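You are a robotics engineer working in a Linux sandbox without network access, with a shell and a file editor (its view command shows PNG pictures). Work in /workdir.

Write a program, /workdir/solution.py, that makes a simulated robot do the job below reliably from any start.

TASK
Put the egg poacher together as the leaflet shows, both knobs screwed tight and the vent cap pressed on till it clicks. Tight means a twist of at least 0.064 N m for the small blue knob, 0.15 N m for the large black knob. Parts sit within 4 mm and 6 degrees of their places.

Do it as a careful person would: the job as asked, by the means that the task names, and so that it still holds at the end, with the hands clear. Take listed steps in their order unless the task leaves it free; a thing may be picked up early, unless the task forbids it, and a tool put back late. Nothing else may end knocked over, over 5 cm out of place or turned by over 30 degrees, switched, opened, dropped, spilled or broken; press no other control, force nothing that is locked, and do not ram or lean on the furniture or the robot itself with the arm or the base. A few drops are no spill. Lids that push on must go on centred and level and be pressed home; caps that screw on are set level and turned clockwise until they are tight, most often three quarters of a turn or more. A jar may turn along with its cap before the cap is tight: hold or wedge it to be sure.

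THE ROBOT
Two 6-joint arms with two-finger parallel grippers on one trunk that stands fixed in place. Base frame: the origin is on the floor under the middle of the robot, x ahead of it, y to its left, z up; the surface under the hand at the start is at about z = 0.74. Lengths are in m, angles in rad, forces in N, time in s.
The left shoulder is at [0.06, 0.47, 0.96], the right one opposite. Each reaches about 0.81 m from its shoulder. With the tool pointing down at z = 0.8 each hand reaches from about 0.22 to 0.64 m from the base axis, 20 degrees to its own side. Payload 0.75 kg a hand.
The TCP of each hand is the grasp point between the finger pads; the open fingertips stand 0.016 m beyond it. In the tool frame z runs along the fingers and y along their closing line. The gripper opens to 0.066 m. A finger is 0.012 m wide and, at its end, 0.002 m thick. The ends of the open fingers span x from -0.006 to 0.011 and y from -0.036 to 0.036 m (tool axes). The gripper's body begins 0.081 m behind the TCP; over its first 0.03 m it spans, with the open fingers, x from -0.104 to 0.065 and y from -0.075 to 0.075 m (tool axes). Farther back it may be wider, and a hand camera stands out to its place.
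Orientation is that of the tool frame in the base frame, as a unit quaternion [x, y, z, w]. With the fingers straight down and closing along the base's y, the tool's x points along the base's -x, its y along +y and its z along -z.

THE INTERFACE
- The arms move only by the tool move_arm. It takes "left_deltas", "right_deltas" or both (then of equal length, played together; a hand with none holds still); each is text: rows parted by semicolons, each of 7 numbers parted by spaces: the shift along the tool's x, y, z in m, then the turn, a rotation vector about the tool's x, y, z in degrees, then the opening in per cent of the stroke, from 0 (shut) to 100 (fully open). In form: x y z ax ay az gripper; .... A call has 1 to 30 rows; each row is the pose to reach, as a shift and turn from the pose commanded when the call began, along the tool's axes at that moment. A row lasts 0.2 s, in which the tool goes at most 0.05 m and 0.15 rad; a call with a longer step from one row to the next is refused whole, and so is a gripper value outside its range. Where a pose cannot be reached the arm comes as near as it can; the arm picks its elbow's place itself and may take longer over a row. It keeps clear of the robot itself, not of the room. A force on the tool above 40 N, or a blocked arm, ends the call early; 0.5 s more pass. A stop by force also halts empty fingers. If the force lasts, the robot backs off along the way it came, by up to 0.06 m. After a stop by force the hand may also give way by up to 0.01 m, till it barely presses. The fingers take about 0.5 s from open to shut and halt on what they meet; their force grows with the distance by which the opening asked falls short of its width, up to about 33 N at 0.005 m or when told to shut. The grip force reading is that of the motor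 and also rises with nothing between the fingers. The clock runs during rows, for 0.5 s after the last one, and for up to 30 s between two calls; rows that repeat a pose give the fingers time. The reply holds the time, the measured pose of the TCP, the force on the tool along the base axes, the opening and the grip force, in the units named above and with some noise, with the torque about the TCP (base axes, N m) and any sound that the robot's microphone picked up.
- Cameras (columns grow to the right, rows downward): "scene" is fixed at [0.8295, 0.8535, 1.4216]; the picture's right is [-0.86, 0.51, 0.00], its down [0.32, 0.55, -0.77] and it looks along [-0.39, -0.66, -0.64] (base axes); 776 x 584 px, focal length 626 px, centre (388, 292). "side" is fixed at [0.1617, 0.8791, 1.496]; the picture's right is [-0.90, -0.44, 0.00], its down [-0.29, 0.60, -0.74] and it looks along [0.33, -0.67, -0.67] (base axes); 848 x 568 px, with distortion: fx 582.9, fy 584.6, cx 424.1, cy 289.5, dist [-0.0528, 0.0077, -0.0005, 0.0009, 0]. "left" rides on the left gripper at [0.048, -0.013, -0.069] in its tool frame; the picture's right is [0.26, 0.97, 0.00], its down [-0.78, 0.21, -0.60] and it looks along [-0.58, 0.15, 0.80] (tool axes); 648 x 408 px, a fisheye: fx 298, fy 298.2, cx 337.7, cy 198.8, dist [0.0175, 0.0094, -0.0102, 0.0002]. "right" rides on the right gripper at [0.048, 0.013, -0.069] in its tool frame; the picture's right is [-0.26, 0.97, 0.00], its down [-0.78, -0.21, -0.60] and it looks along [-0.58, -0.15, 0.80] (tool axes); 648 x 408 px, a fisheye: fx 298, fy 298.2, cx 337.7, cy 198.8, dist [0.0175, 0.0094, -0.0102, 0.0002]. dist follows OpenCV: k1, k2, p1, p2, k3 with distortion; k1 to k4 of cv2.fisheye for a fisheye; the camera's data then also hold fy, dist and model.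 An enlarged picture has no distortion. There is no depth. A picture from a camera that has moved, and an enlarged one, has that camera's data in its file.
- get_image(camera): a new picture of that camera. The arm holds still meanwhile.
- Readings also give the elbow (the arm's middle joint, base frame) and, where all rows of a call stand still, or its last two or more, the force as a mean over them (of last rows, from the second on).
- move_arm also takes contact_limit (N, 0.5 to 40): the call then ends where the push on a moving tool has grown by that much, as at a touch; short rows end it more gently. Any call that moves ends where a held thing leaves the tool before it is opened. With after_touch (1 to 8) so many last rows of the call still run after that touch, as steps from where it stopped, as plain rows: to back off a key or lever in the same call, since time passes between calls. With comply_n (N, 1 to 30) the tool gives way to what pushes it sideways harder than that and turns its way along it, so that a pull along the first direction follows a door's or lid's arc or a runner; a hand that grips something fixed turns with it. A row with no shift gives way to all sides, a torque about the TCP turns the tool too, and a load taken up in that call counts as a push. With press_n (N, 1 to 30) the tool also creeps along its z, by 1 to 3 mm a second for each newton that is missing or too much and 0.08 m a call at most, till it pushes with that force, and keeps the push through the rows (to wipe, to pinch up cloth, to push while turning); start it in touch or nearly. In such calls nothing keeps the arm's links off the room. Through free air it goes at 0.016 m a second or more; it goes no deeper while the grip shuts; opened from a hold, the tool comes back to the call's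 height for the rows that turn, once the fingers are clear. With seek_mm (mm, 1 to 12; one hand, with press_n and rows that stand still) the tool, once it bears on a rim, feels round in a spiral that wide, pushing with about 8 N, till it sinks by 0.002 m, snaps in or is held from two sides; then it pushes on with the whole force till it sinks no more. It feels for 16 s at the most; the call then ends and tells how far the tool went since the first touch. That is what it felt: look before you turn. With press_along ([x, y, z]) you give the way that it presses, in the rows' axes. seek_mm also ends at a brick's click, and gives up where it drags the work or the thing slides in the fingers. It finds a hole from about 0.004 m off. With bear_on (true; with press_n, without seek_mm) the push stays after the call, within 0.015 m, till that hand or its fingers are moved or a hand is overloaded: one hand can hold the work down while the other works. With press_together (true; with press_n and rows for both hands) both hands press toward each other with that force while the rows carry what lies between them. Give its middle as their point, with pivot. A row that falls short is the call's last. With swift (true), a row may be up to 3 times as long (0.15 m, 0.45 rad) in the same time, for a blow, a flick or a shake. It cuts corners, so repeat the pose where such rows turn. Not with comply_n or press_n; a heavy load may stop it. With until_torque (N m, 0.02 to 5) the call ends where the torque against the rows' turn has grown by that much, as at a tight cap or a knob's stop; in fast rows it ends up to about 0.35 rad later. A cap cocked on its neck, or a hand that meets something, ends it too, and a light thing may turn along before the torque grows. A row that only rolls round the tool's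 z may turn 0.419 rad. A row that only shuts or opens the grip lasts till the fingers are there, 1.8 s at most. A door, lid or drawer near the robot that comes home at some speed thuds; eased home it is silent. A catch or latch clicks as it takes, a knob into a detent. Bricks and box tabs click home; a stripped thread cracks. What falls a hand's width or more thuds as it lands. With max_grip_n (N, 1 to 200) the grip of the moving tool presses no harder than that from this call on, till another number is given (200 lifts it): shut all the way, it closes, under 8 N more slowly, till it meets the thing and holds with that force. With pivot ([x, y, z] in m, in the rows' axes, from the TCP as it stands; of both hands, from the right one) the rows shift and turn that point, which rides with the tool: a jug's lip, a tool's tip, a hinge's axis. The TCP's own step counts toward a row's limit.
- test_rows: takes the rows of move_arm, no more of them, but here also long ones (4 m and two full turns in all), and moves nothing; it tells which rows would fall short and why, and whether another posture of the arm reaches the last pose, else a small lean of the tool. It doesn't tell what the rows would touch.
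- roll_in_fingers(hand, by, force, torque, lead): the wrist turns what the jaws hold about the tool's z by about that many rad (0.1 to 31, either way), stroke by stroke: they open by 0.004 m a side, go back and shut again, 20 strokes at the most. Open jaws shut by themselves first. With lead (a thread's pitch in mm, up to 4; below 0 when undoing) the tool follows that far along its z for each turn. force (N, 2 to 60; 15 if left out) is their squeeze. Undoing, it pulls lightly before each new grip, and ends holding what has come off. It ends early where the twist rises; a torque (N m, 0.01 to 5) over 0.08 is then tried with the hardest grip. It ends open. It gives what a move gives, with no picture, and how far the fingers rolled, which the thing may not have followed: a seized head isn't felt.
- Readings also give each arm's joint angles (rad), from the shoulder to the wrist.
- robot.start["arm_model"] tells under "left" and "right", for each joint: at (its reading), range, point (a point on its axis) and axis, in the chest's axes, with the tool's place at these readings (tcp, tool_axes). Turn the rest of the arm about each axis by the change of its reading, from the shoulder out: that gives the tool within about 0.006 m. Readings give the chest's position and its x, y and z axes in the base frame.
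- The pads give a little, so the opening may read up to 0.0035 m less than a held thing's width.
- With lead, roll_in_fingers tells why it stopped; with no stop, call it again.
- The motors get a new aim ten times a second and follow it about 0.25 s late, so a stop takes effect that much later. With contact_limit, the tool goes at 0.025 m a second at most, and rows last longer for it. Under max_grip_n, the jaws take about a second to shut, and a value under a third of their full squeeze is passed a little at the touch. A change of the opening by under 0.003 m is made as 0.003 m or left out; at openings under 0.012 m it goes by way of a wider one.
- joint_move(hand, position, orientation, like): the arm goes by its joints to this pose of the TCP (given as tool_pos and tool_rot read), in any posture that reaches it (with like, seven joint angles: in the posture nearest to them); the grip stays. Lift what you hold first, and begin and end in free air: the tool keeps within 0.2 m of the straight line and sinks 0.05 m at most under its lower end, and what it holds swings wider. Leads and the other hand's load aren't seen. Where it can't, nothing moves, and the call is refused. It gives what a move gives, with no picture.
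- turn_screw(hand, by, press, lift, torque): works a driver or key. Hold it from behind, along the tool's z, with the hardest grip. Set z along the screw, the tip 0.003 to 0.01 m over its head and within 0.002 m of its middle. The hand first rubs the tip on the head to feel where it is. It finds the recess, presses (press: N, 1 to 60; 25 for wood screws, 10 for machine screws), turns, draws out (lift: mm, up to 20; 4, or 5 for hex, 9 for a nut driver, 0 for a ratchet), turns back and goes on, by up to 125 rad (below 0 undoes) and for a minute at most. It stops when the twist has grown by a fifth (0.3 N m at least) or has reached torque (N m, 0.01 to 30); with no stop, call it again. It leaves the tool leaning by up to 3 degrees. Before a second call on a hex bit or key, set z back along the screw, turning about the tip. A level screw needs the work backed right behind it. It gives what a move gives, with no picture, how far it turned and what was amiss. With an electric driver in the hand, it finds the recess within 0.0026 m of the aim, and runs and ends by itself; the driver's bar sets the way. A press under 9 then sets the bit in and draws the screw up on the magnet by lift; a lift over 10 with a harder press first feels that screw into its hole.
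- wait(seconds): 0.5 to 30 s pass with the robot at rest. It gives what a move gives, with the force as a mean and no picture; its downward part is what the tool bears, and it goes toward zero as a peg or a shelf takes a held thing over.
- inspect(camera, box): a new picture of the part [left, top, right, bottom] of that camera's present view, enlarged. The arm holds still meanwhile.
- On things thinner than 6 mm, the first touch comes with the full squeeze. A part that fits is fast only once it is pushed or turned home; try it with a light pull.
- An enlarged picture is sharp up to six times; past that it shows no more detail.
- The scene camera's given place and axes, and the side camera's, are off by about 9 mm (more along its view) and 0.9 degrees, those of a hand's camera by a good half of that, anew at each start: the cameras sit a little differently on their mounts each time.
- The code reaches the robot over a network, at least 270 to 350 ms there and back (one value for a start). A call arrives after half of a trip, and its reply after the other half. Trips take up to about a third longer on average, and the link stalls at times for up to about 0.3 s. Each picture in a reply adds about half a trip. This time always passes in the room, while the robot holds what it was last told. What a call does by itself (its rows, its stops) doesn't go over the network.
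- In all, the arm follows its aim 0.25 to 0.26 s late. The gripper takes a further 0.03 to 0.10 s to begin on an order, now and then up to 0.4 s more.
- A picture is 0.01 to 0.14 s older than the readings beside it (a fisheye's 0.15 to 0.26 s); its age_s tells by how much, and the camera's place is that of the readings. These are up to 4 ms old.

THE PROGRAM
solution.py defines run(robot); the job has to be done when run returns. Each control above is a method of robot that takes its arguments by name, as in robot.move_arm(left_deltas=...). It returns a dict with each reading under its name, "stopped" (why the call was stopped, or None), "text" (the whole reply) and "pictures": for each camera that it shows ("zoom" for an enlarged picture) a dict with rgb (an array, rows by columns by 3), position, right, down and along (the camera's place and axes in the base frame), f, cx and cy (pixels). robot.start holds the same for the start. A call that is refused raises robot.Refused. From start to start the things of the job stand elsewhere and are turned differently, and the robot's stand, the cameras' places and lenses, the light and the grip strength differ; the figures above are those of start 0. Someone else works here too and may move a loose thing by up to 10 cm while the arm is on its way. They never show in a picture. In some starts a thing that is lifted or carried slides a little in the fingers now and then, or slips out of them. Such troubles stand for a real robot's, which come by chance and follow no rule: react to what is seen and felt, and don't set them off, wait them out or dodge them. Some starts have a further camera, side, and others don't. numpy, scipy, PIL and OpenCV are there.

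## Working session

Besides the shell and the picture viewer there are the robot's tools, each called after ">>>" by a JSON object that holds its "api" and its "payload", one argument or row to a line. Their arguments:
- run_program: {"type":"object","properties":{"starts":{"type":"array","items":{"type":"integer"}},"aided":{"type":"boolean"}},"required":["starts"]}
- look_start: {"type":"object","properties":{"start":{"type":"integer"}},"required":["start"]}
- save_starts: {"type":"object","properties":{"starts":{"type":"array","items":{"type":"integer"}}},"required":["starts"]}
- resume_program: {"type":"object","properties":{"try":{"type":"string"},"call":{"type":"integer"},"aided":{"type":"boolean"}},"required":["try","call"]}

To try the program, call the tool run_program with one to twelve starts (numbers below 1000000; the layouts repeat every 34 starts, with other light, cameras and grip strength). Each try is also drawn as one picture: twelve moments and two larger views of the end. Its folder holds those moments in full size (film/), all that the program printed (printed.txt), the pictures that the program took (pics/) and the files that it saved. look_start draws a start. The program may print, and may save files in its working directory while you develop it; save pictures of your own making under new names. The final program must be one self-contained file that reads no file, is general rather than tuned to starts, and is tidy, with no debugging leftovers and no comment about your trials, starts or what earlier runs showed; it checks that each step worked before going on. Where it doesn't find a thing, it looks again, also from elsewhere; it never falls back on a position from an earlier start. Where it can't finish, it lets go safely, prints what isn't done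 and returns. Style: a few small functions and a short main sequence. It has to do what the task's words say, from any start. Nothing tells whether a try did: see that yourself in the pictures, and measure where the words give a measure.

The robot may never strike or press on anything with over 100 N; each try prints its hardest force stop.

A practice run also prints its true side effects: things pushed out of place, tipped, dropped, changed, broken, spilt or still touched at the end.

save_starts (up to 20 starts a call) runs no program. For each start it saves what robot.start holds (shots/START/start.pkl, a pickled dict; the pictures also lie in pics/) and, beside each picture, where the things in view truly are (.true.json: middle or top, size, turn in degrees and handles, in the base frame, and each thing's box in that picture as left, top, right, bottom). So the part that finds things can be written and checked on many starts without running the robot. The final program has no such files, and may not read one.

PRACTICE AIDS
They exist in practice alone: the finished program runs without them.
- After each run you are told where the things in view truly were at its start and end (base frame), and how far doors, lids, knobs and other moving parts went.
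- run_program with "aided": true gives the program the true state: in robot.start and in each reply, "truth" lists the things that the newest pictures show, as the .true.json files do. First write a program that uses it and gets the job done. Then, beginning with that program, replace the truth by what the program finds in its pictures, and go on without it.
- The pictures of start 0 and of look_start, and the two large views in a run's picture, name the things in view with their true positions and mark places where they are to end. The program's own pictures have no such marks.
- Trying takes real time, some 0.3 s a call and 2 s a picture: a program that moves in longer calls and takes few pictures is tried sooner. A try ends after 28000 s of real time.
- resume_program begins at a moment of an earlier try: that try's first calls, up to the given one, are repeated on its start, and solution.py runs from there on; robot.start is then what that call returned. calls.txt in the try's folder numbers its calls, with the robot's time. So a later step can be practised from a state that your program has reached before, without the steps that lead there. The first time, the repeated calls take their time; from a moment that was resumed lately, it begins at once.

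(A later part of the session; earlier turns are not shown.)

```bash
cd /workdir; cat src/e_handling.py
```

```text
# ---------------------------------------------------------------- handling

GRIPS = {  # part: height of the grip, width between the pads (mm), pads' offset from the roll axis
    CARRIER: (9, 16, 3), LID: (52.5, 14, 3), CUP: (42, 4, 3), COLLAR: (6, 50, 3),
    BLUE_KNOB: (12, 24, 0), BLACK_KNOB: (19, 36, 0), CAP: (9, 18, 2)}
PAD = 10.8 * MM
SHIFTS = (  # how a load may shift in the hand: along and about the tool's axes, downward, and the match it must gain
    ((1, 0.4, 1), (0.01, 0.01, 0.01), 0, 0), ((1, 0.4, 1), (0.01, 0.01, 0.01), 5, 0.03),
    ((2.5, 0.8, 2.5), (0.03, 0.12, 0.05), 0, 0.06), ((6, 2, 6), (0.07, 0.3, 0.12), 0, 0.15))
BODY = np.array([[x, y, -81] for x in (-30, 30) for y in (-75, -40, 40, 75)]
                + [[x, y, z] for x, z in ((-104, -81), (-65, -81), (65, -62), (40, -62)) for y in (-30, 0, 30)]) * MM


def gape(part):
    return min(STROKE, (GRIPS[part][1] + 20) * MM)


def pinches(thing, outward, by_rim):
    """Points at which the pads can meet on a thing, each with the direction of the squeeze.

    A cup's rim is taken on its near side, or on its high side if the cup is askew.
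    """
    height, start = GRIPS[thing.part][0] * UP, 0 if thing.askew else outward - thing.yaw
    if by_rim:
        sides = heading(start + np.arange(135, 226, 15) * DEG)
        local = [(30.5 * side + 23 * UP, side * np.cos(15 * DEG) - UP * np.sin(15 * DEG)) for side in sides if side[0] < 0.6]
    elif thing.part is CUP:
        local = [(31.5 * heading(0) + height, heading(0))] * (not thing.askew)
    else:
        local = [(height, side) for side in heading(start + np.arange(0, 180, 15) * DEG)]
    return [(apply(thing.pose, point * MM), thing.pose[:3, :3] @ squeeze) for point, squeeze in local]


def grips(arm, thing, lean, by_rim):
    """Tool poses whose fingers lean outward by this angle, each with the pose that the squeeze gives the thing.

    Only a cup may be tipped by the squeeze, and only away from the table.
    """
    for point, squeeze in pinches(thing, bearing(thing.xy - arm.shoulder[:2]), by_rim):
        for side in (-1, 1):
            tool = arm.leaning(point + 4 * MM * np.sin(lean) * UP, bearing(squeeze) - side * np.pi / 2, lean)
            tip = np.cross(squeeze, side * tool[:3, 1])
            squeezed = frame(point, rot(tip)) @ frame(-point) @ thing.pose
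            if norm(tip) < 3 * DEG or (thing.part is CUP and squeezed[2, 3] > thing.pose[2, 3] - 2 * MM):
                yield tool @ frame([-GRIPS[thing.part][2] * MM, 0, -PAD]), squeezed


def clearance(bench, tool, thing):
    """How far the open hand stays from the furniture and from the things other than this one."""
    fingers = [finger_corners(gape(thing.part), side, length) for side in (-1, 1) for length in np.arange(0, 0.08, 0.015)]
    points = apply(tool, np.vstack(fingers + [BODY]))
    x, y, radius, top = bench.footprints(thing, fine=thing.aloft).T
    beside = norm(points[:, None, :2] - np.c_[x, y]) - radius
    body = points[-len(BODY):]
    leaflet = 0.72 + 0.3 * (body[:, 2] - TABLE) - body[:, 0] + np.maximum(0, abs(body[:, 1] - 0.2) - 0.33)
    platform = np.maximum(points[:, 0] - 0.195, points[:, 2] - TABLE - 0.05)
    return min(np.maximum(beside, points[:, 2:] - top).min(), body[:, 2].min() - TABLE, leaflet.min(), platform.min())


def reaches(arm, tool):
    """Joint angles at a tool pose if the arm also has room to come and go there, else None."""
    joints = arm.solve_all([tool, backed(tool, 0.03), lifted(tool, 0.01)])
    return None if joints is None or joints[:, 4].min() < 0.17 or abs(joints[:, 3]).max() > 1 else joints[0]


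def best_grip(bench, arms, thing, most_lean, margin, suits=None, by_rim=False):
    """The most upright grip, clear by this margin, that reaches a thing and suits its seat; or None.

    A grip is an arm, its tool's pose in the thing's frame and the held thing's pose in the tool's.
    """
    for lean in np.arange(0, most_lean + 1, 4) * DEG:
        for arm in arms:
            options = []
            for tool, squeezed in grips(arm, thing, lean, by_rim):
                q = reaches(arm, tool)
                free = -1 if q is None else clearance(bench, tool, thing)
                if free > margin and (thing.part in SMALL or q[2] > 0.55):
                    held = inverse(tool) @ squeezed
                    merit = min(free, 0.02) / 0.01 - abs(q[5]) - abs(q[3]) + min(q[2], 0.7) - 20 * thing.askew * held[2, 2]
                    options.append((merit, inverse(thing.pose) @ tool, held))
            for _, grip, held in sorted(options, key=lambda option: -option[0]):
                if suits is None or suits(arm, held):
                    return arm, grip, held
    return None


def workable(bench, arm, tool, thing, margin=6 * MM):
    return clearance(bench, tool, thing) > margin + 5 * MM and reaches(arm, tool) is not None


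def slanted(part, pose, lean=38 * DEG, roll=0.0):
    """The tool pose across a tumbled part, with the hand leaning toward the part's top."""
    axes = rot(pose[:3, 1] * lean) @ rot((bearing(pose[:, 1]) - np.pi / 2 + roll) * UP) @ DOWN
    point = apply(pose, GRIPS[part][0] * MM * UP) + 4 * MM * np.sin(lean) * UP
    return frame(point, axes) @ frame([-3.5 * MM, 0, -PAD])


def righting_grip(bench, arms, thing, margin):
    """A leaning grip that can give a tumbled thing a quarter turn, else any that can move it; or None."""
    for attitude in [()] + [(lean * DEG, roll) for lean in (0, 15, -15, 30, -30) for roll in (0, np.pi)]:
        for arm in arms:
            for spin in YAWS[::10] if thing.pose[2, 2] < -0.7 else [0]:
                pose = thing.pose @ upright((0, 0), 0, spin)
                tool = slanted(thing.part, pose, *attitude)
                if workable(bench, arm, tool, thing, margin):
                    return arm, inverse(thing.pose) @ tool, inverse(tool) @ pose
    return None


def pick(bench, thing, choose):
    """Steer the fingers round a thing and lift it a little. choose(arms) gives an arm and a grip."""
    part, choice = thing.part, choose(bench.arms)
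    if choice is None:
        raise Failure(f"no grip reaches the {part.name}")
    arm, grip, _ = choice
    for back in (0.1, 0.075, 0.05):
        above = arm.raised(backed(thing.pose @ grip, back), thing.level + (0.17 if part in LARGE else 0.13))
        if arm.solve(above) is not None:
            break
    bench.use(arm).travel(above, opening=STROKE)
    must_see(bench, arm, thing, arm.look(), 6 * MM if thing.aloft or thing.askew else 0.03)
    _, grip, held = choose([arm]) or choice
    if arm.solve(thing.pose @ grip, spare=0.1) is None:
        raise Failure(f"the {part.name} is out of reach now")
    arm.travel(arm.raised(backed(thing.pose @ grip, 0.045), 0), above[2, 3])
    must_see(bench, arm, thing, arm.look(), 5 * MM)
    arm.settle(arm.raised(backed(thing.pose @ grip, 0.045), 0), 3 * MM)
    arm.move(backed(thing.pose @ grip, 0.025), opening=gape(part))
    sight(bench, arm, thing, arm.look(), 2 * MM, 0.25)
    arm.trim(backed(thing.pose @ grip, 0.01))
    arm.settle(thing.pose @ grip)
    arm.load, arm.held = thing, inverse(arm.tool) @ thing.pose @ grip @ held
    arm.held[1, 3] = held[1, 3]
    close_on(arm, thing)
    clear = arm.raised(lifted(arm.tool, 0.02), 0)
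    for _ in range(3):
        if arm.tool[2, 3] < clear[2, 3] - 8 * MM:
            arm.move(clear)
    measure_load(arm, arm.look())
    return arm


def holds(arm, part):
    return bool(arm.read("opening") > (GRIPS[part][1] * 0.8 - 2) * MM)


def check_grip(arm, part):
    if not holds(arm, part):
        raise Failure(f"the {part.name} is not in the hand")


def close_on(arm, thing):
    arm.grip(0)
    thing.fitted &= holds(arm, thing.part)
    check_grip(arm, thing.part)


def measure_load(arm, view):
    """Measure anew how the load lies in the hand, allowing for a slide, and blank it out of the view."""
    part, guess = arm.load.part, arm.tool @ arm.held
    check_grip(arm, part)
    to_part = shift_matrix(guess[:3, 3] - apply(arm.tool, PAD * UP)) @ np.kron(np.eye(2), arm.tool[:3, :3])
    best = 0.3
    for along, about, down, cost in SHIFTS * (part is not LID):
        spread = to_part @ np.diag([*np.multiply(along, MM), *about]) ** 2 @ to_part.T + np.diag(np.eye(6)[2] * down * MM) ** 2
        fit = fit_edges(view, lambda pose: outline(part, view, pose, details=not arm.load.askew),
                        guess, spread, 4 + 6 * max(*along, down), part.rough * MM)
        if fit.match - cost > best:
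            best, arm.held = fit.match - cost, inverse(arm.tool) @ fit.pose
    view.hide_part(part, arm.tool @ arm.held)
    return view


def holding_at(arm, pose):
    """The tool pose that puts the load at this pose."""
    return pose @ inverse(arm.held)


def carry(bench, arm, pose):
    """Take the load to a pose, just high enough to clear what lies on the way."""
    now, part = arm.tool @ arm.held, arm.load.part
    width = max(part.radius, 0.04 + 0.16 * norm(arm.tool[:2, 2]))
    way = swept(np.array([[*now[:2, 3], width, 0]]), (pose - now)[:2, 3])
    tops = [cylinder[3] for cylinder in bench.footprints(arm.load) if gap(way, cylinder[None]) < 0.02]
    arm.travel(arm.raised(holding_at(arm, pose), 0), max(tops + [TABLE]) + 0.035 + arm.tool[2, 3] - now[2, 3])


def off(arm, pose):
    """How far the load is from this pose."""
    return (arm.tool @ arm.held - pose)[:3, 3]


def descend(arm, pose):
    """Lower the load in short steps until it is at this pose or rests on something."""
    height = off(arm, pose)[2]
    while height > -2 * MM and off(arm, pose)[2] < height + 5.5 * MM:
        height = max(height - 4 * MM, -2.5 * MM)
        arm.trim(holding_at(arm, lifted(pose, height)), learn=0)


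def release(arm):
    """Take the strain out of the arm, so that it doesn't spring, and open: a little from a cup, wide from the rest."""
    width = arm.read("opening")
    arm.bear(2)
    arm.grip(min(STROKE, width + (11 if width < 8 * MM else 26) * MM))


def withdraw(arm):
    arm.move(arm.raised(backed(arm.tool, 0.025), 0), arm.raised(backed(arm.tool, 0.05), 0))


def let_go(arm, level):
    """Leave the load where it rests."""
    pose = arm.tool @ arm.held
    arm.load.moved_to(pose[:2, 3], level, bearing(pose[:, 0]))
    release(arm)
    arm.load = None
    withdraw(arm)


def free_places(bench, arm, least_reach):
    """Clear places on the table for the load: near ones first, and those where it can be taken again upright."""
    thing, places = arm.load, bench.places
    others = np.vstack([bench.footprints(thing), bench.reserved])
    free = np.minimum(bench.room, (norm(places[:, None] - others[:, :2]) - others[:, 2]).min(1)) - thing.part.radius
    reach = norm(places - arm.shoulder[:2]) + 0.03 * (thing.part is CUP)
    cost = norm(places - thing.xy) + 4 * np.maximum(0, 0.04 - free) + 6 * np.maximum(0, reach - 0.55)
    usable = (free > 0.012) & (reach > least_reach) & (reach < 0.74)
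    return places[usable][np.argsort(cost[usable])]


def standing_poses(bench, arm):
    """Poses on the table for a load that stood upright."""
    thing, fingers = arm.load, holding_at(arm, upright((0, 0), 0))[:3, 2]
    for xy in free_places(bench, arm, max(0.3, 0.17 + 0.62 * np.arccos(min(1, -fingers[2]))))[:300]:
        for outward in (bearing(thing.xy - arm.shoulder[:2]) - thing.yaw, bearing(fingers)):
            yield upright(xy, TABLE, bearing(xy - arm.shoulder[:2]) - outward)


def righted_poses(bench, arm):
    """Poses on the table for a tumbled load: upright or nearly so, else such that the next grip can turn it."""
    thing, places = arm.load, free_places(bench, arm, 0.33)[:900:15]
    for tilt in np.array([6, 12, 90, 96, 102, 180]) * DEG:
        for xy in places:
            for pose in (resting(thing.part, xy, yaw, tilt) for yaw in YAWS[::8]):
                if tilt < 1 or workable(bench, arm, slanted(thing.part, pose), thing):
                    yield pose


def put_down(bench, arm):
    """Set the load down at the best free place, or else where it came from."""
    thing = arm.load
    poses = (righted_poses if thing.tumbled else standing_poses)(bench, arm)
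    pose = next((pose for pose in poses if workable(bench, arm, holding_at(arm, pose), thing)), None)
    pose, level = (thing.pose, thing.level) if pose is None else (pose, TABLE)
    carry(bench, arm, lifted(pose, 0.025))
    measure_load(arm, arm.look())
    arm.settle(arm.raised(holding_at(arm, lifted(pose, 0.008)), 0), 3 * MM)
    descend(arm, frame(pose[:3, 3] + off(arm, pose) * [1, 1, 0], pose[:3, :3]))
    let_go(arm, level)


def any_grip(bench, arms, thing):
    """A grip that can move a thing: with a leaning hand if it lies far off, with little room if it lies hemmed in."""
    for margin in np.array([6, 1, -4, -12]) * MM:
        if thing.tumbled:
            choice = righting_grip(bench, arms, thing, margin)
        else:
            choice = (best_grip(bench, arms, thing, 32, margin)
                      or (thing.part is CUP and best_grip(bench, arms, thing, 56, margin, by_rim=True))
                      or best_grip(bench, arms, thing, 56, margin))
        if choice:
            return choice
    return None


def set_aside(bench, thing):
    """Move a thing to a free place on the table within upright reach."""
    put_down(bench, pick(bench, thing, lambda arms: any_grip(bench, arms, thing)))
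```

```bash
cd /workdir; cat src/f_task.py src/g_run.py
```

```text
# ---------------------------------------------------------------- the pan

WORK = np.array([0.32, 0.03])


def hook(arm, centre, pull):
    """The tool pose with open fingers against the inside of the pan's wall, on the side of the pull."""
    tip = np.r_[centre + 80 * MM * pull, TABLE + 0.036]
    pose = arm.reaching(tip + 0.016 * UP, bearing(-pull))
    return frame(tip - 0.016 * pose[:3, 2], pose[:3, :3])


def in_the_way(bench, pan):
    """The things that the pan would run into on its way to the work place."""
    bench.reserved = swept(pan.footprint, WORK - pan.xy)
    blocking = []
    for thing in bench.things:
        own = pan.footprint[:1 if thing.part is LID else None]
        closest = gap(thing.footprint, swept(own, WORK - pan.xy))
        if thing is not pan and closest < min(0.012, gap(thing.footprint, own) - 0.003):
            blocking.append(thing)
    return sorted(blocking, key=lambda thing: thing.part.radius)


def drag_pan(bench, pan):
    """Hook the fingers into the pan and draw it to the work place."""
    pull = (WORK - pan.xy) / norm(WORK - pan.xy)
    arm = min(bench.arms, key=lambda arm: max(norm(xy + 0.08 * pull - arm.shoulder[:2]) for xy in (pan.xy, WORK)))
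    bench.use(arm).travel(arm.raised(hook(arm, pan.xy, pull), TABLE + 0.19), opening=STROKE)
    must_see(bench, arm, pan, arm.look(), 0.03)
    pull = (WORK - pan.xy) / norm(WORK - pan.xy)
    start = hook(arm, pan.xy - 0.012 * pull, pull)
    arm.move(arm.raised(lifted(start, 0.045), 0), start, opening=0.03)
    arm.move(hook(arm, WORK - min(0.01, norm(WORK - pan.xy)) * pull, pull), speed=0.3)
    arm.trim(hook(arm, WORK, pull), learn=0)
    end = hook(arm, WORK - 0.012 * pull, pull)
    arm.move(end, arm.raised(end, TABLE + 0.08))
    arm.move(arm.raised(end, TABLE + 0.19), opening=STROKE)
    pan.moved_to(WORK, TABLE, pan.yaw)
    must_see(bench, arm, pan, arm.look(), 0.06)


def bring_pan(bench, pan):
    """Clear the way and bring the pan to where both hands can work upright."""
    for _ in range(4):
        if norm(WORK - pan.xy) < 8 * MM:
            pan.fitted = True
            return
        for thing in in_the_way(bench, pan):
            persist(bench, thing, set_aside)
        drag_pan(bench, pan)
    raise Failure("the pan doesn't come to the work place")


# ---------------------------------------------------------------- assembly

SEATS = {  # part: what it sits on, its foot's distance from that one's axis and its height on it, its way in (mm)
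    CARRIER: (PAN, 0, 46, 16), BLUE_KNOB: (CARRIER, 0, 14.5, 8), CUP: (CARRIER, 56, -23.5, 26),
    LID: (PAN, 0, 56, 6), COLLAR: (LID, 0, 46, 16), BLACK_KNOB: (LID, 0, 54, 8), CAP: (VENT, 0, 48.5, 8)}
TWISTS = {BLUE_KNOB: 0.064, BLACK_KNOB: 0.15}
MOST_LEAN = {CUP: 32, BLUE_KNOB: 0, BLACK_KNOB: 0}
TRIES = 8


def seats(bench, part):
    """The poses that the part may end in."""
    base, radius, height, _ = SEATS[part]
    if part is CUP:
        poses = [upright(heading(turn) * radius * MM, height * MM, turn) for turn in np.arange(45, 360, 90) * DEG]
    else:
        poses = [upright((0, 0), height * MM, turn) for turn in np.arange(0, 6.28, part.period or 10 * DEG)]
    taken = [thing.xy for thing in bench.stack if thing.part is part]
    return [pose for pose in bench[base].pose @ np.array(poses) if all(norm(xy - pose[:2, 3]) > 0.03 for xy in taken)]


def tipped(arm, pose, lean):
    """A pose leaning a little toward the shoulder, which lengthens the arm's reach."""
    return nudged(pose, np.r_[0, 0, 0, np.cross(heading(bearing(pose[:3, 3] - arm.shoulder)), UP) * lean])


def awkwardness(bench, arm, part, seat, tool, roll):
    """Cups fill the left side first, the cap keeps the lid's middle in view and knobs need room to turn."""
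    if part is CUP:
        over = arm.load is not None and norm(off(arm, seat)[:2]) < 0.035
        return -norm(seat[:2, 3] - bench.right.shoulder[:2]) - over
    if part is CAP:
        return -tool[:3, 0] @ bench[VENT].pose[:3, 0]
    return abs(roll + ROLL) if part in TWISTS else abs(roll)


def best_seat(bench, arm, part, held):
    """The seat that suits a part held like this best; None if none is in reach."""
    options = []
    for seat in seats(bench, part):
        for lean in np.array([0, 3, 6] if part is CUP else [0]) * DEG:
            pose = tipped(arm, seat, lean)
            tool = pose @ inverse(held)
            joints = arm.solve_all([tool, lifted(tool, (SEATS[part][3] + 5) * MM)])
            if joints is not None and tool[2, 2] < -np.cos(24 * DEG):
                options.append((awkwardness(bench, arm, part, seat, tool, joints[0] @ arm.clockwise), len(options), pose))
                break
    return min(options)[2] if options else None


def fetch(bench, thing):
    """Take a thing in a grip that also reaches its seat; first bring it nearer if there is no such grip."""
    def choose(arms):
        return best_grip(bench, arms, thing, MOST_LEAN.get(thing.part, 20), -0.02 if thing.aloft else 6 * MM,
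                         lambda arm, held: best_seat(bench, arm, thing.part, held) is not None)

    for _ in range(4):
        choice = choose(bench.arms)
        if choice:
            break
        set_aside(bench, thing)
    if choice and thing.part in LARGE:
        for turn in (90, 0):
            inspect_stack(bench, choice[0], turn)
    elif choice and choice[0] is not bench.witness:
        inspect_stack(bench, choice[0])
    return pick(bench, thing, choose)


def sight_base(bench, arm, part, view):
    """Update what a part sits on, and with it all that is fitted; False if the view doesn't tell where that is."""
    base = bench[SEATS[part][0]]
    seen = sight_stack(bench, arm, view, 3 * MM)
    if base.part is CARRIER:
        base.vote(view)
        return sight(bench, arm, base, view, 2 * MM) or seen
    return sight(bench, arm, base, view, 3 * MM, 0.35) if base.part is VENT else seen


def seat_of_load(bench, arm, within=1.0):
    seat = best_seat(bench, arm, arm.load.part, arm.held)
    if seat is None or norm(off(arm, seat)[:2]) > within:
        raise Failure(f"the seat of the {arm.load.part.name} is out of reach")
    return seat


def offer(bench, arm):
    """Hold the load just above the way in to its seat, steered by the camera; returns the seat's pose."""
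    part = arm.load.part
    base, way_in = bench[SEATS[part][0]], SEATS[part][3] * MM
    seen = part in LARGE
    if seen:
        shift_stack(bench, arm.landmarks.get(base.landmark, base.xy) - base.xy)
    carry(bench, arm, lifted(seat_of_load(bench, arm), way_in + 0.025))
    for height in (0.009, 0.004):
        view = measure_load(arm, arm.look())
        seen |= part in SMALL and sight_base(bench, arm, part, view)
        seat = seat_of_load(bench, arm, 0.05)
        arm.settle(holding_at(arm, lifted(seat, way_in + height)), 0.7 * MM)
    if not seen:
        raise Failure(f"the {base.part.name} doesn't show")
    return seat


def sink(arm, newtons):
    """Bear down until the hand sinks no more."""
    for _ in range(5):
        before = arm.tool[2, 3]
        arm.bear(newtons)
        if arm.tool[2, 3] > before - 1.5 * MM:
            return


def feel_in(arm, seat, width):
    """Bear lightly on the load and feel round its seat for the way in."""
    sink(arm, 4)
    arm.stir(-off(arm, seat)[:2], width)
    sink(arm, 4)


def lower(bench, arm, seat):
    """Lower the load into its seat, feeling round where it catches or might; True if it is down.

    The lid is left to sink the last bit by itself, so that the hand doesn't shake the cups through it.
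    """
    part = arm.load.part
    seat, down = lifted(seat, 5.5 * MM * (part is LID)), (2.2 if part is CAP else 3.2) * MM
    descend(arm, seat)
    for attempt, width in enumerate([3.5, 5] if part is CAP else [4, 6, 8]):
        if off(arm, seat)[2] > down or (part in (COLLAR, CAP) and not attempt):
            feel_in(arm, seat, width * MM)
    return off(arm, seat)[2] < down or "snap" in arm.heard


def on_stud(bench, arm):
    """Whether the held knob stays on its stud's axis while the waist pushes it to either side."""
    part, offsets = arm.load.part, []
    push = np.eye(6)[0] * (4 * MM / arm.reach(arm.q) + arm.play(arm.q)[0] / 2)
    for change in (push, -2 * push):
        arm.glide(change, 3)
        sight_base(bench, arm, part, measure_load(arm, arm.look()))
        offsets.append(off(arm, bench[SEATS[part][0]].pose)[:2])
    arm.glide(push, 3)
    return norm(offsets).max() < 4.5 * MM and norm(offsets[0] - offsets[1]) < 3.5 * MM


def start_thread(bench, arm, seat):
    """Set a knob on its stud and give it a first turn; True if it has caught, else it is turned back."""
    descend(arm, lifted(seat, 6 * MM))
    feel_in(arm, seat, 3.5 * MM)
    if off(arm, seat)[2] > 8.5 * MM:
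        feel_in(arm, seat, 6 * MM)
    if off(arm, seat)[2] > 10 * MM:
        return False
    arm.bear(10)
    before = arm.q @ arm.clockwise
    arm.roll(2 * ROLL, until_torque=0.1)
    arm.bear(2)
    caught = on_stud(bench, arm)
    if not caught:
        arm.roll(before - arm.q @ arm.clockwise - 0.1)
    return caught


def set_in(bench, arm):
    """Bring the load into its seat, offering it anew where it misses; returns the seat's pose."""
    part, arm.heard = arm.load.part, ""
    for _ in range(3):
        seat = offer(bench, arm)
        if (start_thread if part in TWISTS else lower)(bench, arm, seat):
            return seat
    raise Failure(f"the {part.name} doesn't go in")


def check_seated(bench, arm, thing):
    """Look from above whether a thing sits in its place."""
    part = thing.part
    arm.move(arm.raised(arm.tool, max(thing.level + 0.11, TABLE + 0.2)), opening=STROKE)
    view = arm.look()
    must_see(bench, arm, thing, view, 3 * MM)
    view.hide_part(part, thing.pose)
    sight_base(bench, arm, part, view)
    if min(norm(seat[:2, 3] - thing.xy) for seat in seats(bench, part)) > (14 if part is LID else 8) * MM:
        raise Failure(f"the {part.name} doesn't sit in its place")


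def stirred_up(bench):
    for thing in bench.stack:
        thing.moved_to(*thing.place)


def install(bench, thing):
    arm = fetch(bench, thing)
    set_in(bench, arm)
    base, _, height, _ = SEATS[thing.part]
    flats = bearing(arm.tool[:, 0])
    let_go(arm, bench[base].level + height * MM)
    stirred_up(bench)
    if thing.part in TWISTS:
        thing.moved_to(bench[base].xy, thing.level, flats)
    else:
        check_seated(bench, arm, thing)
    thing.fitted = True


# ---------------------------------------------------------------- the knobs and the cap

def knob_grip(arm, knob, way=1):
    """The upright tool pose on a knob's flats with the most room to turn this way; None if there is none."""
    height = knob.level + (GRIPS[knob.part][0] + 1) * MM + PAD
    tools = [upright(knob.xy, height, knob.yaw + turn) @ frame(0, DOWN) for turn in np.arange(0, 360, 90) * DEG]
    tools = [tool for tool in tools if arm.solve_all([tool]) is not None]
    return min(tools, key=lambda tool: way * arm.solve(tool) @ arm.clockwise, default=None)


def approach_knob(bench, knob, way=1):
    """Bring an open hand over a knob on its stud."""
    arm = next((arm for arm in (bench.busy, *bench.arms) if knob_grip(arm, knob) is not None), None)
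    if arm is None:
        raise Failure(f"the {knob.part.name} is out of reach")
    if arm is not bench.witness:
        inspect_stack(bench, arm)
    bench.use(arm).travel(arm.raised(lifted(knob_grip(arm, knob, way), 0.045), 0), opening=STROKE)
    base = bench[SEATS[knob.part][0]]
    if not sight_base(bench, arm, knob.part, arm.look()):
        raise Failure(f"the {base.part.name} doesn't show")
    knob.moved_to(base.xy, knob.level, knob.yaw)
    return arm


def turn_knob(bench, knob, angle, newtons, **options):
    """Take a knob, turn it clockwise while bearing on it, and open again; True if nothing stopped it."""
    arm = bench.busy
    tool = knob_grip(arm, knob, np.sign(angle))
    if tool is None:
        raise Failure(f"the {knob.part.name} is out of reach")
    arm.move(tool)
    arm.settle(tool, 1.5 * MM)
    close_on(arm, knob)
    arm.bear(newtons)
    free = arm.roll(angle, **options)
    release(arm)
    shift_stack(bench, arm.tool[:2, 3] - knob.xy)
    knob.moved_to(knob.xy, knob.level, bearing(arm.tool[:, 0]))
    return free


def tighten(bench, knob):
    """Turn a knob slowly, bearing on it so that the work doesn't turn along; True if it is tight."""
    return not turn_knob(bench, knob, 1.2, 20, until_torque=TWISTS[knob.part] + 0.17)


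def screw_tight(bench, knob):
    arm = approach_knob(bench, knob)
    for _ in range(16):
        if not turn_knob(bench, knob, 2 * ROLL, 12, until_torque=0.07) and tighten(bench, knob):
            withdraw(arm)
            return
    raise Failure(f"the {knob.part.name} doesn't get tight")


def skew(bench, knob):
    """How far the part under a knob is turned from the pan's handle."""
    base = bench[SEATS[knob.part][0]]
    stirred_up(bench)
    base.votes = 0.0
    for turn in (30, -30):
        sight_base(bench, bench.busy, knob.part, inspect_stack(bench, bench.busy, turn))
    return wrap(base.yaw - bench[PAN].yaw, base.part.period)


def fasten(bench, knob):
    """Screw a knob tight; then, with its weight taken off, turn the part under it until it lines up with the handle."""
    screw_tight(bench, knob)
    for _ in range(4):
        angle = skew(bench, knob)
        if abs(angle) < 2.5 * DEG:
            return
        arm = approach_knob(bench, knob, np.sign(angle))
        turn_knob(bench, knob, angle, -4)
        if not tighten(bench, knob):
            raise Failure(f"the {knob.part.name} has come loose")
        withdraw(arm)
    raise Failure(f"the {SEATS[knob.part][0].name} doesn't line up with the handle")


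def fingertips_on(arm, cap):
    """The tool pose with the shut fingertips on the middle of the cap's top."""
    top = cap.pose[:3, 3] + CAP.height * MM * UP
    axes = arm.reaching(top + 0.016 * UP, bearing(-arm.tool[:, 0]))[:3, :3]
    return frame(top, axes) @ frame(-finger_corners(0, 1, 0)[:2].mean(0))


def press_home(bench, cap):
    """Unless the cap has snapped on already, press on its top ever harder until it does."""
    arm = bench.busy
    if "snap" in arm.heard:
        return
    for height in (0.05, 0.02):
        arm.travel(arm.raised(lifted(fingertips_on(arm, cap), height), 0), opening=STROKE)
        must_see(bench, arm, cap, arm.look(), 3 * MM)
    arm.grip(0)
    arm.settle(lifted(fingertips_on(arm, cap), 4 * MM))
    arm.trim(fingertips_on(arm, cap), learn=0)
    for newtons in range(5, 50, 5):
        if "snap" not in arm.heard:
            sink(arm, newtons)
    arm.bear(0)
    withdraw(arm)
    if "snap" not in arm.heard:
        raise Failure("the vent cap doesn't click")


# ---------------------------------------------------------------- the job

def over_seat(bench, part, xy):
    ready = any(thing.part is SEATS[part][0] for thing in bench.stack)
    return ready and any(norm(seat[:2, 3] - xy) < 0.025 for seat in seats(bench, part))


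def note_fall(bench, arm):
    """Expect a load that has left the hand right below it: in its seat if it was over that, else on the table."""
    thing, pose = arm.load, arm.tool @ arm.held
    base, _, height, _ = SEATS[thing.part]
    level = bench[base].level + height * MM if over_seat(bench, thing.part, pose[:2, 3]) else TABLE
    thing.moved_to(pose[:2, 3], level, bearing(pose[:, 0]))


def free_hand(bench):
    """Set down what the busy hand still holds and raise the open hand."""
    arm = bench.busy
    if arm.load and holds(arm, arm.load.part):
        put_down(bench, arm)
    if arm.load:
        note_fall(bench, arm)
    if arm.asked == 0:
        release(arm)
    arm.load = None
    arm.move(arm.raised(arm.tool, TABLE + 0.2))


def recover(bench, thing):
    """Free the hand and find a thing anew; stand it on the table if it lies askew or astray on others."""
    free_hand(bench)
    bench.witness = None
    if thing.fitted:
        inspect_stack(bench, bench.busy)
        return
    for _ in range(5):
        search(bench, thing)
        if not thing.askew and (not thing.aloft or over_seat(bench, thing.part, thing.xy)):
            return
        set_aside(bench, thing)
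    raise Failure(f"the {thing.part.name} doesn't stand up")


def persist(bench, thing, step):
    """Try a step on a thing several times, recovering after each failure."""
    for attempt in range(TRIES):
        try:
            if attempt:
                recover(bench, thing)
            return step(bench, thing)
        except Failure as trouble:
            print(f"Trying again, as {trouble}.")
    raise Failure(f"the {thing.part.name} could not be handled")


def in_order(bench, parts):
    return [thing for part in parts
            for thing in sorted(bench.things, key=lambda thing: norm(thing.xy - bench.left.shoulder[:2])) if thing.part is part]


def assemble(bench, thing):
    """Set a thing in its seat, unless it is there already, and make it fast."""
    if thing.part is CAP and bench.things[-1].part is not VENT:
        lid = bench[LID]
        bench.things.append(Thing(VENT, lid.pose @ frame([56 * MM, 0, 0]), lid.level, fitted=True))
    if not thing.fitted:
        install(bench, thing)
    if thing.part in TWISTS:
        fasten(bench, thing)
    elif thing.part is CAP:
        press_home(bench, thing)




def run(robot):
    bench = Bench(robot)
    try:
        survey(bench)
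        persist(bench, bench[PAN], bring_pan)
        for thing in in_order(bench, SEATS):
            persist(bench, thing, assemble)
        print("The egg poacher is put together.")
    except Failure as trouble:
        missing = [thing.part.name for thing in bench.things if not thing.fitted]
        print(f"Not done, as {trouble}. Not fitted: {', '.join(missing) or 'nothing'}.")
    try:
        free_hand(bench)
        bench.use(None)
    except Failure as trouble:
        print(f"The hand is not clear, as {trouble}.")
```

```bash
cd /workdir; cat src/b_vision.py
```

```text
# ---------------------------------------------------------------- vision

YAWS = np.arange(0, 360, 3) * DEG


class View:
    """A hand-camera picture with its colours scaled so that the table is white."""

    def __init__(self, picture, white):
        self.lens = picture
        self.rgb = cv2.GaussianBlur(picture["rgb"].astype(np.float32), (0, 0), 0.8) / white
        self.free = (cv2.blur(picture["rgb"], (5, 5)).max(2) > 8).astype(np.uint8)
        self.free = cv2.erode(self.free, np.ones((7, 7)), borderValue=0)
        self.camera = np.eye(4)
        self.spread = np.zeros((6, 6))

    def pixels(self, points):
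        lens, ray = self.lens, apply(inverse(self.camera), points)
        off_axis = np.hypot(ray[..., 0], ray[..., 1]) + 1e-12
        angle = np.minimum(np.arctan2(off_axis, ray[..., 2]), 1.5)
        scale = angle * np.polyval([*lens["dist"][::-1], 1], angle ** 2) / off_axis
        return ray[..., :2] * scale[..., None] * [lens["f"], lens["fy"]] + [lens["cx"] - 0.5, lens["cy"] - 0.5]

    def sample(self, pixels, image=None):
        image = self.rgb if image is None else image
        return cv2.remap(image, pixels.astype(np.float32), None, cv2.INTER_LINEAR)

    def colours(self, points):
        """The colours at a table of points, and which of them show."""
        pixels = self.pixels(points)
        return self.sample(pixels), self.sample(pixels, self.free)

    def hide_part(self, part, pose):
        around = heading(np.arange(0, 360, 15) * DEG)
        rings = (*part.rings, (part.rings[-1][0], part.height))
        self.hide(apply(pose, np.vstack([r * around + z * UP for r, z in rings]) * MM))

    def hide(self, points, margin=5):
        """Ignore the part of the picture that the hull of these points covers."""
        hull = cv2.convexHull(self.pixels(points).round().astype(np.int32))
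        cv2.fillConvexPoly(self.free, hull, 0)
        cv2.polylines(self.free, [hull], True, 0, 2 * margin)


def circle_edges(rings, colour, eye, count, centre=(0, 0), hole=False):
    """Points, tangents and colours of the silhouette of stacked rings; the part lies to their left."""
    rings, centre = np.array(rings) * MM, np.r_[centre, 0] * MM
    out = heading(np.linspace(0, 2 * np.pi, count, endpoint=False))
    scale = eye[2] / (eye[2] - rings[:, 1])
    support = (rings[:, 0] + (out @ (centre - eye))[:, None]) * scale
    ring = rings[support.argmin(1) if hole else support.argmax(1)]
    points = centre + out * ring[:, :1] + UP * ring[:, 1:]
    return points, np.cross(UP, out) * (-1 if hole else 1), np.tile(colour, (count, 1))


def hull_edges(rings, colour, eye, count):
    """The same for stacked rings that are seen from the side or from below."""
    points = np.vstack([r * heading(YAWS[::2]) + z * UP for r, z in rings]) * MM
    back, across = eye / norm(eye), np.linalg.svd(eye[None])[2][1]
    flat = (points - eye) @ np.c_[across, np.cross(back, across)] / ((eye - points) @ back)[:, None]
    corners = ConvexHull(flat).vertices
    corners = np.r_[corners, corners[0]]
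    length = np.r_[0, np.cumsum(norm(np.diff(flat[corners], axis=0)))]
    border = np.transpose([np.interp(np.linspace(0, length[-1], 2 * count + 1), length, axis) for axis in points[corners].T])
    tangents = np.diff(border[::2], axis=0)
    return border[1::2], tangents / norm(tangents)[:, None], np.tile(colour, (count, 1))


def outline(part, view, pose, rings=True, details=True):
    """A part's edges as this view sees them, in the part's frame; the details off its axis need its true yaw."""
    eye = apply(inverse(pose), view.camera[:3, 3])
    colour = DARK if part.colour is BLACK and pose[2, 3] > TABLE + 0.04 else part.colour
    silhouette = hull_edges if part in TIPPY and eye[2] < 0.5 * norm(eye) else circle_edges
    edges = [silhouette(part.rings, colour, eye, 120 if part in LARGE else 48)] * rings
    for x, y, r, low, high, colour in part.holes + part.discs:
        if details or x == y == 0:
            edges.append(circle_edges(((r, low), (r, high)), colour, eye, 28, (x, y), bool(part.holes)))
    return [np.vstack(column) for column in zip(*edges)]


def edge_profiles(view, edges, pose, reach, grain=1.0):
    """Contrast across each edge point at offsets up to `reach` grains of so many px, and the offsets' Jacobian."""
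    points, tangents = apply(pose, edges[0]), edges[1] @ pose[:3, :3].T
    at = view.pixels(points)
    along = view.pixels(points + 1e-5 * tangents) - at
    along /= norm(along)[:, None] + 1e-12
    normal = along[:, ::-1] * [-1, 1]
    slope = np.stack([((view.pixels(points + 1e-5 * axis) - at) * normal).sum(1) for axis in np.eye(3)], 1) / 1e-5
    jacobian = np.hstack([slope, np.cross(points - pose[:3, 3], slope)]) / grain
    line = at[:, None] + grain * np.arange(-reach - 1.5, reach + 1.6, 0.5)[:, None] * normal[:, None]
    rgb = np.mean([view.sample(line + grain * side * along[:, None]) for side in (-1.5, 0, 1.5)], 0)
    step = rgb[:, :-6] - rgb[:, 6:]
    contrast = (np.dstack([step, norm(step)]) * edges[2][:, None]).sum(2)
    free = view.sample(line, view.free)[:, 3:-3] > 0
    return contrast * free, jacobian, free[:, 2 * reach]


def search_twist(contrast, jacobian, start, spread, rng):
    """The twist within the prior that puts the most edge points on a contrast."""
    reach = contrast.shape[1] // 2
    evidence = np.clip(contrast / 0.2, 0, 1)
    weight, rows = np.linalg.inv(spread), np.arange(len(jacobian))
    scatter = np.linalg.inv(weight + jacobian.T @ jacobian / len(rows) * (4 / reach) ** 2)
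    best = np.zeros(6)
    for blur in reach * np.array([0.2, 0.14, 0.1, 0.07, 0.05, 0.03, 0.02]):
        table = gaussian_filter1d(maximum_filter1d(evidence, int(blur) + 1), blur / 2 + 0.5)
        table[:, [0, -1]] = 0
        trials = best + rng.standard_normal((600, 6)) @ np.linalg.cholesky(scatter).T
        column = np.clip(np.rint(2 * trials @ jacobian.T) + reach, 0, 2 * reach).astype(int)
        score = table[rows, column].sum(1) - ((trials + start) @ weight * (trials + start)).sum(1) / 2
        elite = trials[np.argsort(score)[-20:]]
        best, scatter = elite[-8:].mean(0), np.cov(elite.T) + 0.15 * scatter
    return best


@dataclass
class Fit:
    """Where a part was seen, how surely, and the share of its outline that showed and matched."""
    pose: np.ndarray
    spread: np.ndarray
    shown: float
    match: float
    distance: float

    @property
    def xy(self):
        return self.pose[:2, 3]

    @property
    def yaw(self):
        return bearing(self.pose[:, 0])

    @property
    def quality(self):
        return self.match ** 2 * self.shown * 0.25 / max(self.distance, 0.25)


def fit_edges(view, model, guess, spread, reach, rough=0.0):
    """Fit model(pose) -> edges, which are true within `rough`, to the picture from a guess with this covariance."""
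    pose, rng = guess, np.random.default_rng(0)
    grain = max(1, rough * view.lens["f"] / norm(guess[:3, 3] - view.camera[:3, 3]))
    reach = max(4, int(reach / grain))
    while reach > 3:
        contrast, jacobian, _ = edge_profiles(view, model(pose), pose, reach, grain)
        pose = nudged(pose, search_twist(contrast, jacobian, twist_between(guess, pose), spread, rng))
        reach //= 3
    weight, offsets = np.linalg.inv(spread), np.arange(-3, 3.1, 0.5)
    for softness in (1.5, 1.0, 0.7, 0.6):
        contrast, jacobian, shown = edge_profiles(view, model(pose), pose, 3, grain)
        peak = contrast[:, 1:-1].argmax(1) + 1
        before, top, after = (contrast[np.arange(len(peak)), peak + k] for k in (-1, 0, 1))
        miss = offsets[peak] + (after - before) / (4 * (2 * top - before - after) + 1e-9)
        found = (top > 0.05) & (top >= after) & (top >= before) & (before * after > 0)
        miss = np.where(found, miss, 0)
        trust = found * np.clip(top / 0.15, 0, 1) / (1 + (miss / softness) ** 2) ** 2
        normal = jacobian.T * trust @ jacobian + weight
        pull = jacobian.T @ (trust * miss) - weight @ twist_between(guess, pose)
        pose = nudged(pose, np.linalg.solve(normal, pull))
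    match = (trust * shown).sum() / (shown.sum() + 1e-9)
    return Fit(pose, np.linalg.inv(normal), shown.mean(), match, norm(pose[:3, 3] - view.camera[:3, 3]))


def fit_part(view, part, guess, slack, details=True, doubt=0):
    """Fit a part that lies within about `slack` of the guess, as high and as tilted but for a covariance of doubt."""
    shift = shift_matrix(guess[:3, 3] - view.camera[:3, 3])
    spread = shift @ view.spread @ shift.T + np.diag([slack, slack, MM, 0.004, 0.004, 0.1]) ** 2 + doubt
    blur = 2.5 * np.sqrt(slack ** 2 + spread[2, 2] / 2) * view.lens["f"] / norm(guess[:3, 3] - view.camera[:3, 3])
    return fit_edges(view, lambda pose: outline(part, view, pose, True, details), guess, spread, min(blur, 30), part.rough * MM)


def likeness(part, rgb):
    """How much each colour looks like the part (0 to 1)."""
    red, green, blue = np.moveaxis(np.log(rgb + 0.03), -1, 0)
    warmth, tint, light = red - blue, green - (red + blue) / 2, rgb.mean(-1)
    metal = ((warmth + 0.02) / 0.08, (0.02 - tint) / 0.015)
    black = ((0.85 - light) / 0.3 + np.maximum(warmth, 0) / 0.2, (0.8 - abs(warmth)) / 0.3)
    tests = {
        PAN: metal, CARRIER: metal, COLLAR: black, BLACK_KNOB: black,
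        CUP: ((green - blue) / 0.5, (warmth - 0.3) / 0.5),
        CAP: ((red - green - 0.1) / 0.5, -tint / 0.15),
        BLUE_KNOB: ((-warmth - 0.2) / 0.25, (light - 0.15) / 0.1),
        LID: ((tint + 0.012) / 0.02, (0.17 - abs(warmth - 0.18)) / 0.04)}
    return np.clip(np.minimum(*tests[part]), 0, 1)


def candidates(view, part, box, height):
    """Places in the box that a ring of the part's contrast surrounds."""
    cell = min(part.radius / 4, 4 * MM)
    span = int(1.5 * part.radius / cell)
    axes = [np.arange(low - span * cell, high + (span + 1) * cell, cell) for low, high in box.T]
    grid = np.stack(np.broadcast_arrays(*np.ix_(*axes), height + part.waist), -1)
    pixels = view.pixels(grid)
    level = view.rgb @ np.float32(METAL[:3]) * 4 if part in LARGE else likeness(part, view.rgb)
    slope = np.array(np.gradient(cv2.GaussianBlur(view.sample(pixels, level), (0, 0), 0.8)))
    slope *= cv2.erode(view.sample(pixels, view.free), np.ones((3, 3))) / (np.hypot(*slope) + 0.12)
    offset = np.mgrid[-span:span + 1, -span:span + 1] * cell
    ring = np.exp(-((np.hypot(*offset) - part.radius) / (1.4 * cell)) ** 2)
    score = sum(cv2.filter2D(slope[k], -1, -offset[k] / part.radius * ring / ring.sum()) for k in (0, 1))
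    score, grid = score[span:-span, span:-span], grid[span:-span, span:-span]
    peaks = (score == cv2.dilate(score, np.ones((span, span)))) & (score > 0.12) & (norm(grid - view.camera[:3, 3]) < 0.6)
    return grid[peaks][np.argsort(-score[peaks])][:part.count + 2, :2]


def filling(view, part, pose):
    """How well the colours inside the outline suit the part."""
    shares = (0.2, 0.93) if part is CARRIER else (0.5, 0.7)
    points = np.multiply.outer(shares, heading(np.arange(0, 360, 15) * DEG)) * part.radius + UP * part.waist
    rgb, free = view.colours(apply(pose, points))
    return (likeness(part, rgb) * free).sum() / (free.sum() + 1)


def spun(points):
    """The points at each of the trial yaws."""
    return np.array([points @ rot(-yaw * UP) for yaw in YAWS])


def detail_votes(view, part, origin):
    """For each yaw, how well the part's holes or discs lie on contrasts."""
    points, tangents, colours = outline(part, view, frame(origin), rings=False)
    edges = np.vstack(spun(points)), np.vstack(spun(tangents)), np.tile(colours, (len(YAWS), 1))
    contrast, _, shown = edge_profiles(view, edges, frame(origin), 2)
    evidence = np.where(shown, np.clip(contrast.max(1) / 0.2, 0, 1) - 0.3, 0).reshape(len(YAWS), -1)
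    return (evidence - np.median(evidence, 0)).mean(1) * 2


def handle_votes(view, origin):
    """For each yaw, how much the picture shows a grey bar, less blue than its sides, where the pan's handle would be."""
    axis = origin + spun(np.array([[x, 0, 40] for x in range(130, 240, 8)]) * MM)
    across = np.cross(heading(YAWS)[:, None], view.camera[:3, 3] - axis)
    across /= norm(across)[..., None]
    rgb, free = map(np.array, zip(*(view.colours(axis + offset * MM * across) for offset in (-5, 5, -19, 19))))
    blueness = np.log(rgb + 0.05) @ [-0.9, 0.3, 0.7]
    ridge = np.clip((blueness[2:] - blueness[:2]).min(0) / 0.08, -0.5, 1) - 0.25
    votes = (np.where(likeness(CUP, rgb[:2]).max(0) < 0.2, ridge, -0.5) * free.min(0)).mean(1)
    return maximum_filter1d(votes, 3, mode="wrap").clip(-0.1)


def tab_votes(view, origin):
    """For each yaw, how well the picture suits a cup's tab there: steps at its sides, yellow beyond the flange."""
    eye = view.camera[:3, 3] - origin

    def on_flange(spots):
        local = spun(np.array(spots) * MM)
        return eye + (local - eye) * (eye[2] - 29 * MM) / (eye[2] - local[..., 2:])

    profile = [(31.5, z) for z in range(30, 47, 4)] + [(30.5, 48), (32.5, 48)]
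    sides = on_flange([[x, y, z] for y in (-9, 9) for x, z in profile])
    turn = max(norm(eye) / 6.3, 0.048) * UP
    (one, one_free), (other, other_free) = (view.colours(origin + sides @ rot(side * turn)) for side in (-1, 1))
    steps = np.clip(norm(one - other) / (0.075 * norm(one + other) + 0.02), 0, 1) - 0.25
    face = on_flange([[31.5, y, z] for y in np.arange(-7.5, 8, 2.5) for z in (39, 44, 48)])
    rgb, free = view.colours(origin + face)
    yellow = (norm(face[..., :2]) > 36.5 * MM) * (likeness(CUP, rgb) - 0.5)
    return (steps * one_free * other_free).mean(1) + (yellow * free).mean(1)


def vent_votes(view, origin):
    """For each yaw, how well the picture suits the lid's vent there: an even disc unlike the glass and its stub."""
    middle = origin + spun(np.array([[56, 0, 48.5]]) * MM)
    around = heading(np.arange(0, 360, 22.5) * DEG)
    stub = np.vstack([1.5 * around[::4] + z * UP for z in (1, 4, 7)])
    disc, disc_free = view.colours(middle + 7.5 * MM * around)
    own = np.median(disc, 1, keepdims=True)

    def unlike(spots, usual):
        rgb, free = view.colours(middle + spots * MM)
        difference = norm((rgb - own) @ np.array([[0.2, -1.5, 1.2], [0.2, 3, 0], [0.2, -1.5, -1.2]]))
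        return ((np.clip(difference / 0.15, 0, 1) - usual) * free).mean(1)

    glassy = np.clip(np.log(own[:, 0] + 0.03) @ [-0.5, 1, -0.5] / 0.03, -0.3, 1)
    votes = unlike(12.5 * around, 0.5) - unlike(7.5 * around, 0.2) + 0.6 * unlike(stub, 0.5) - (1 + glassy) / 2
    return maximum_filter1d((votes + detail_votes(view, LID, origin)) * disc_free.mean(1), 3, mode="wrap").clip(-0.1)


def yaw_votes(view, part, origin):
    if part is CARRIER:
        return detail_votes(view, part, origin)
    return {CUP: tab_votes, LID: vent_votes, PAN: handle_votes}[part](view, origin)


def elected(votes):
    """The yaw that the votes point to."""
    smooth = gaussian_filter1d(votes, 1.5, mode="wrap")
    near = abs(wrap(YAWS - YAWS[smooth.argmax()])) < 20 * DEG
    floor = 0.6 * smooth.max() + 0.4 * smooth[near].min()
    return bearing(near * np.maximum(smooth - floor, 0) @ heading(YAWS))


def end_vote(view, part, pose):
    """How well the end that faces the camera suits the pose (-1 to 1): the foot has a bore, the top has none."""
    eye = apply(inverse(pose), view.camera[:3, 3])
    points = np.multiply.outer((1.5, 6.3), heading(YAWS[::10])) + UP * (part.height if eye[2] > 0 else 0)
    inner, outer = view.colours(apply(pose, points * MM))[0].mean((1, 2)) + 0.02
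    return np.clip(abs(np.log(outer / inner)) / 0.15 - 1, -1, 1) * np.clip(-3 * eye[2] / norm(eye), -1, 1)


def lid_vote(view, pose):
    """How well the inside of a rim suits the lid rather than the pan: it is all tinted and has a boss."""
    boss = edge_profiles(view, outline(LID, view, pose, False, False), pose, 2)[0].max(1)
    points = np.multiply.outer((26, 47, 68, 83), heading(YAWS[::3])) + 30 * UP
    rgb, free = view.colours(apply(pose, points * MM))
    clear = (np.log(rgb + 0.03) @ [-0.5, 1, -0.5] < -0.016) * free
    return 4 * np.clip(boss / 0.2, 0, 1).mean() - 1.5 - 5 * clear.sum() / (free.sum() + 1)


def fit_views(views, part, pose, doubt):
    """Fit a part to several views in turn; returns its pose and how well that suits them."""
    merit, shown, slack = 0, 0, 5 * MM
    for view in views:
        fit = fit_part(view, part, pose, slack, False, doubt)
        pose, doubt, slack = fit.pose, fit.spread, MM / 2
        vote = end_vote(view, part, pose) if part in TIPPY else lid_vote(view, pose) if part is LID else 0
        merit += fit.match * fit.shown * (1 + 0.4 * vote)
        shown += fit.shown
    return pose, merit / max(shown, 2)


def find(view, part, box=AREA, height=TABLE, bare=True):
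    """Well-matching fits of the part standing inside the box, best first. A bare part shows its own colour."""
    fits = []
    for xy in candidates(view, part, box, height):
        if bare and filling(view, part, upright(xy, height)) < 0.2:
            continue
        fit = fit_part(view, part, upright(xy, height), 8 * MM if part in LARGE else 4 * MM, False)
        if part in (CARRIER, LID):
            yaw = elected(yaw_votes(view, part, fit.pose[:3, 3]))
            fit = fit_part(view, part, upright(fit.xy, height, yaw), 3 * MM)
        fresh = all(norm(fit.xy - other.xy) > part.radius for other in fits)
        if fresh and fit.match > 0.25 and fit.shown > 0.45 and (not bare or filling(view, part, fit.pose) + fit.match / 3 > 0.45):
            fits.append(fit)
    return sorted(fits, key=lambda fit: -fit.match)


def find_large(view):
    """The pan, carrier and lid as far as this view shows them clearly."""
    found = {}
    fits = [(part, fit) for part in LARGE for fit in find(view, part)[:1] if fit.match > 0.4]
    for part, fit in sorted(fits, key=lambda pair: -pair[1].match):
        if all(norm(fit.xy - other.xy) > 0.16 for other in found.values()):
            found[part] = fit
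    return found


def bare_table(view, points):
    """Which of these points show the table's own colour."""
    rgb, free = view.colours(points)
    red, green, blue = np.moveaxis(np.log(rgb + 0.03), -1, 0)
    return (abs(red - blue + 0.04) < 0.15) & (abs(green - (red + blue) / 2) < 0.04) & (green > -0.7) & (free > 0)


def credit(view, part, fit):
    """How much a fit counts, by its outline, its colours and the bare table round it."""
    around = np.r_[fit.xy, TABLE] + np.multiply.outer(part.radius + np.array([0.008, 0.018]), heading(YAWS[::5]))
    return fit.quality * filling(view, part, fit.pose) * (0.1 + bare_table(view, around).mean())


def finger_corners(opening, side, length):
    """A finger's cross-section at this distance behind its tip, in the tool frame."""
    tip = np.array([[-1.4, 0, 15.8], [8.4, 0, 15.8], [8.4, 1.9, 15.8], [-1.4, 1.9, 15.8]]) * MM
    taper = np.array([[-0.35, 0.093, -1], [0.2, 0.093, -1], [0.203, 0.425, -1], [-0.2, 0.425, -1]])
    return (tip + length * taper + [0, opening / 2, 0]) * [1, side, 1]


def finger_edges(opening):
    """The fingers' silhouette as the hand camera sees it."""
    points, tangents = [], []
    for side in (-1, 1):
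        tip, root = finger_corners(opening, side, 0), finger_corners(opening, side, 0.03)
        for start, end, count in ((root[0], tip[0], 14), (tip[0], tip[1], 8), (tip[2], root[2], 14)):
            points.append(np.linspace(start, end, count + 4)[2:-2])
            tangents.append(np.tile(side * (start - end) / norm(end - start), (count, 1)))
    return np.vstack(points), np.vstack(tangents), np.tile(DARK, (len(np.vstack(points)), 1))
```

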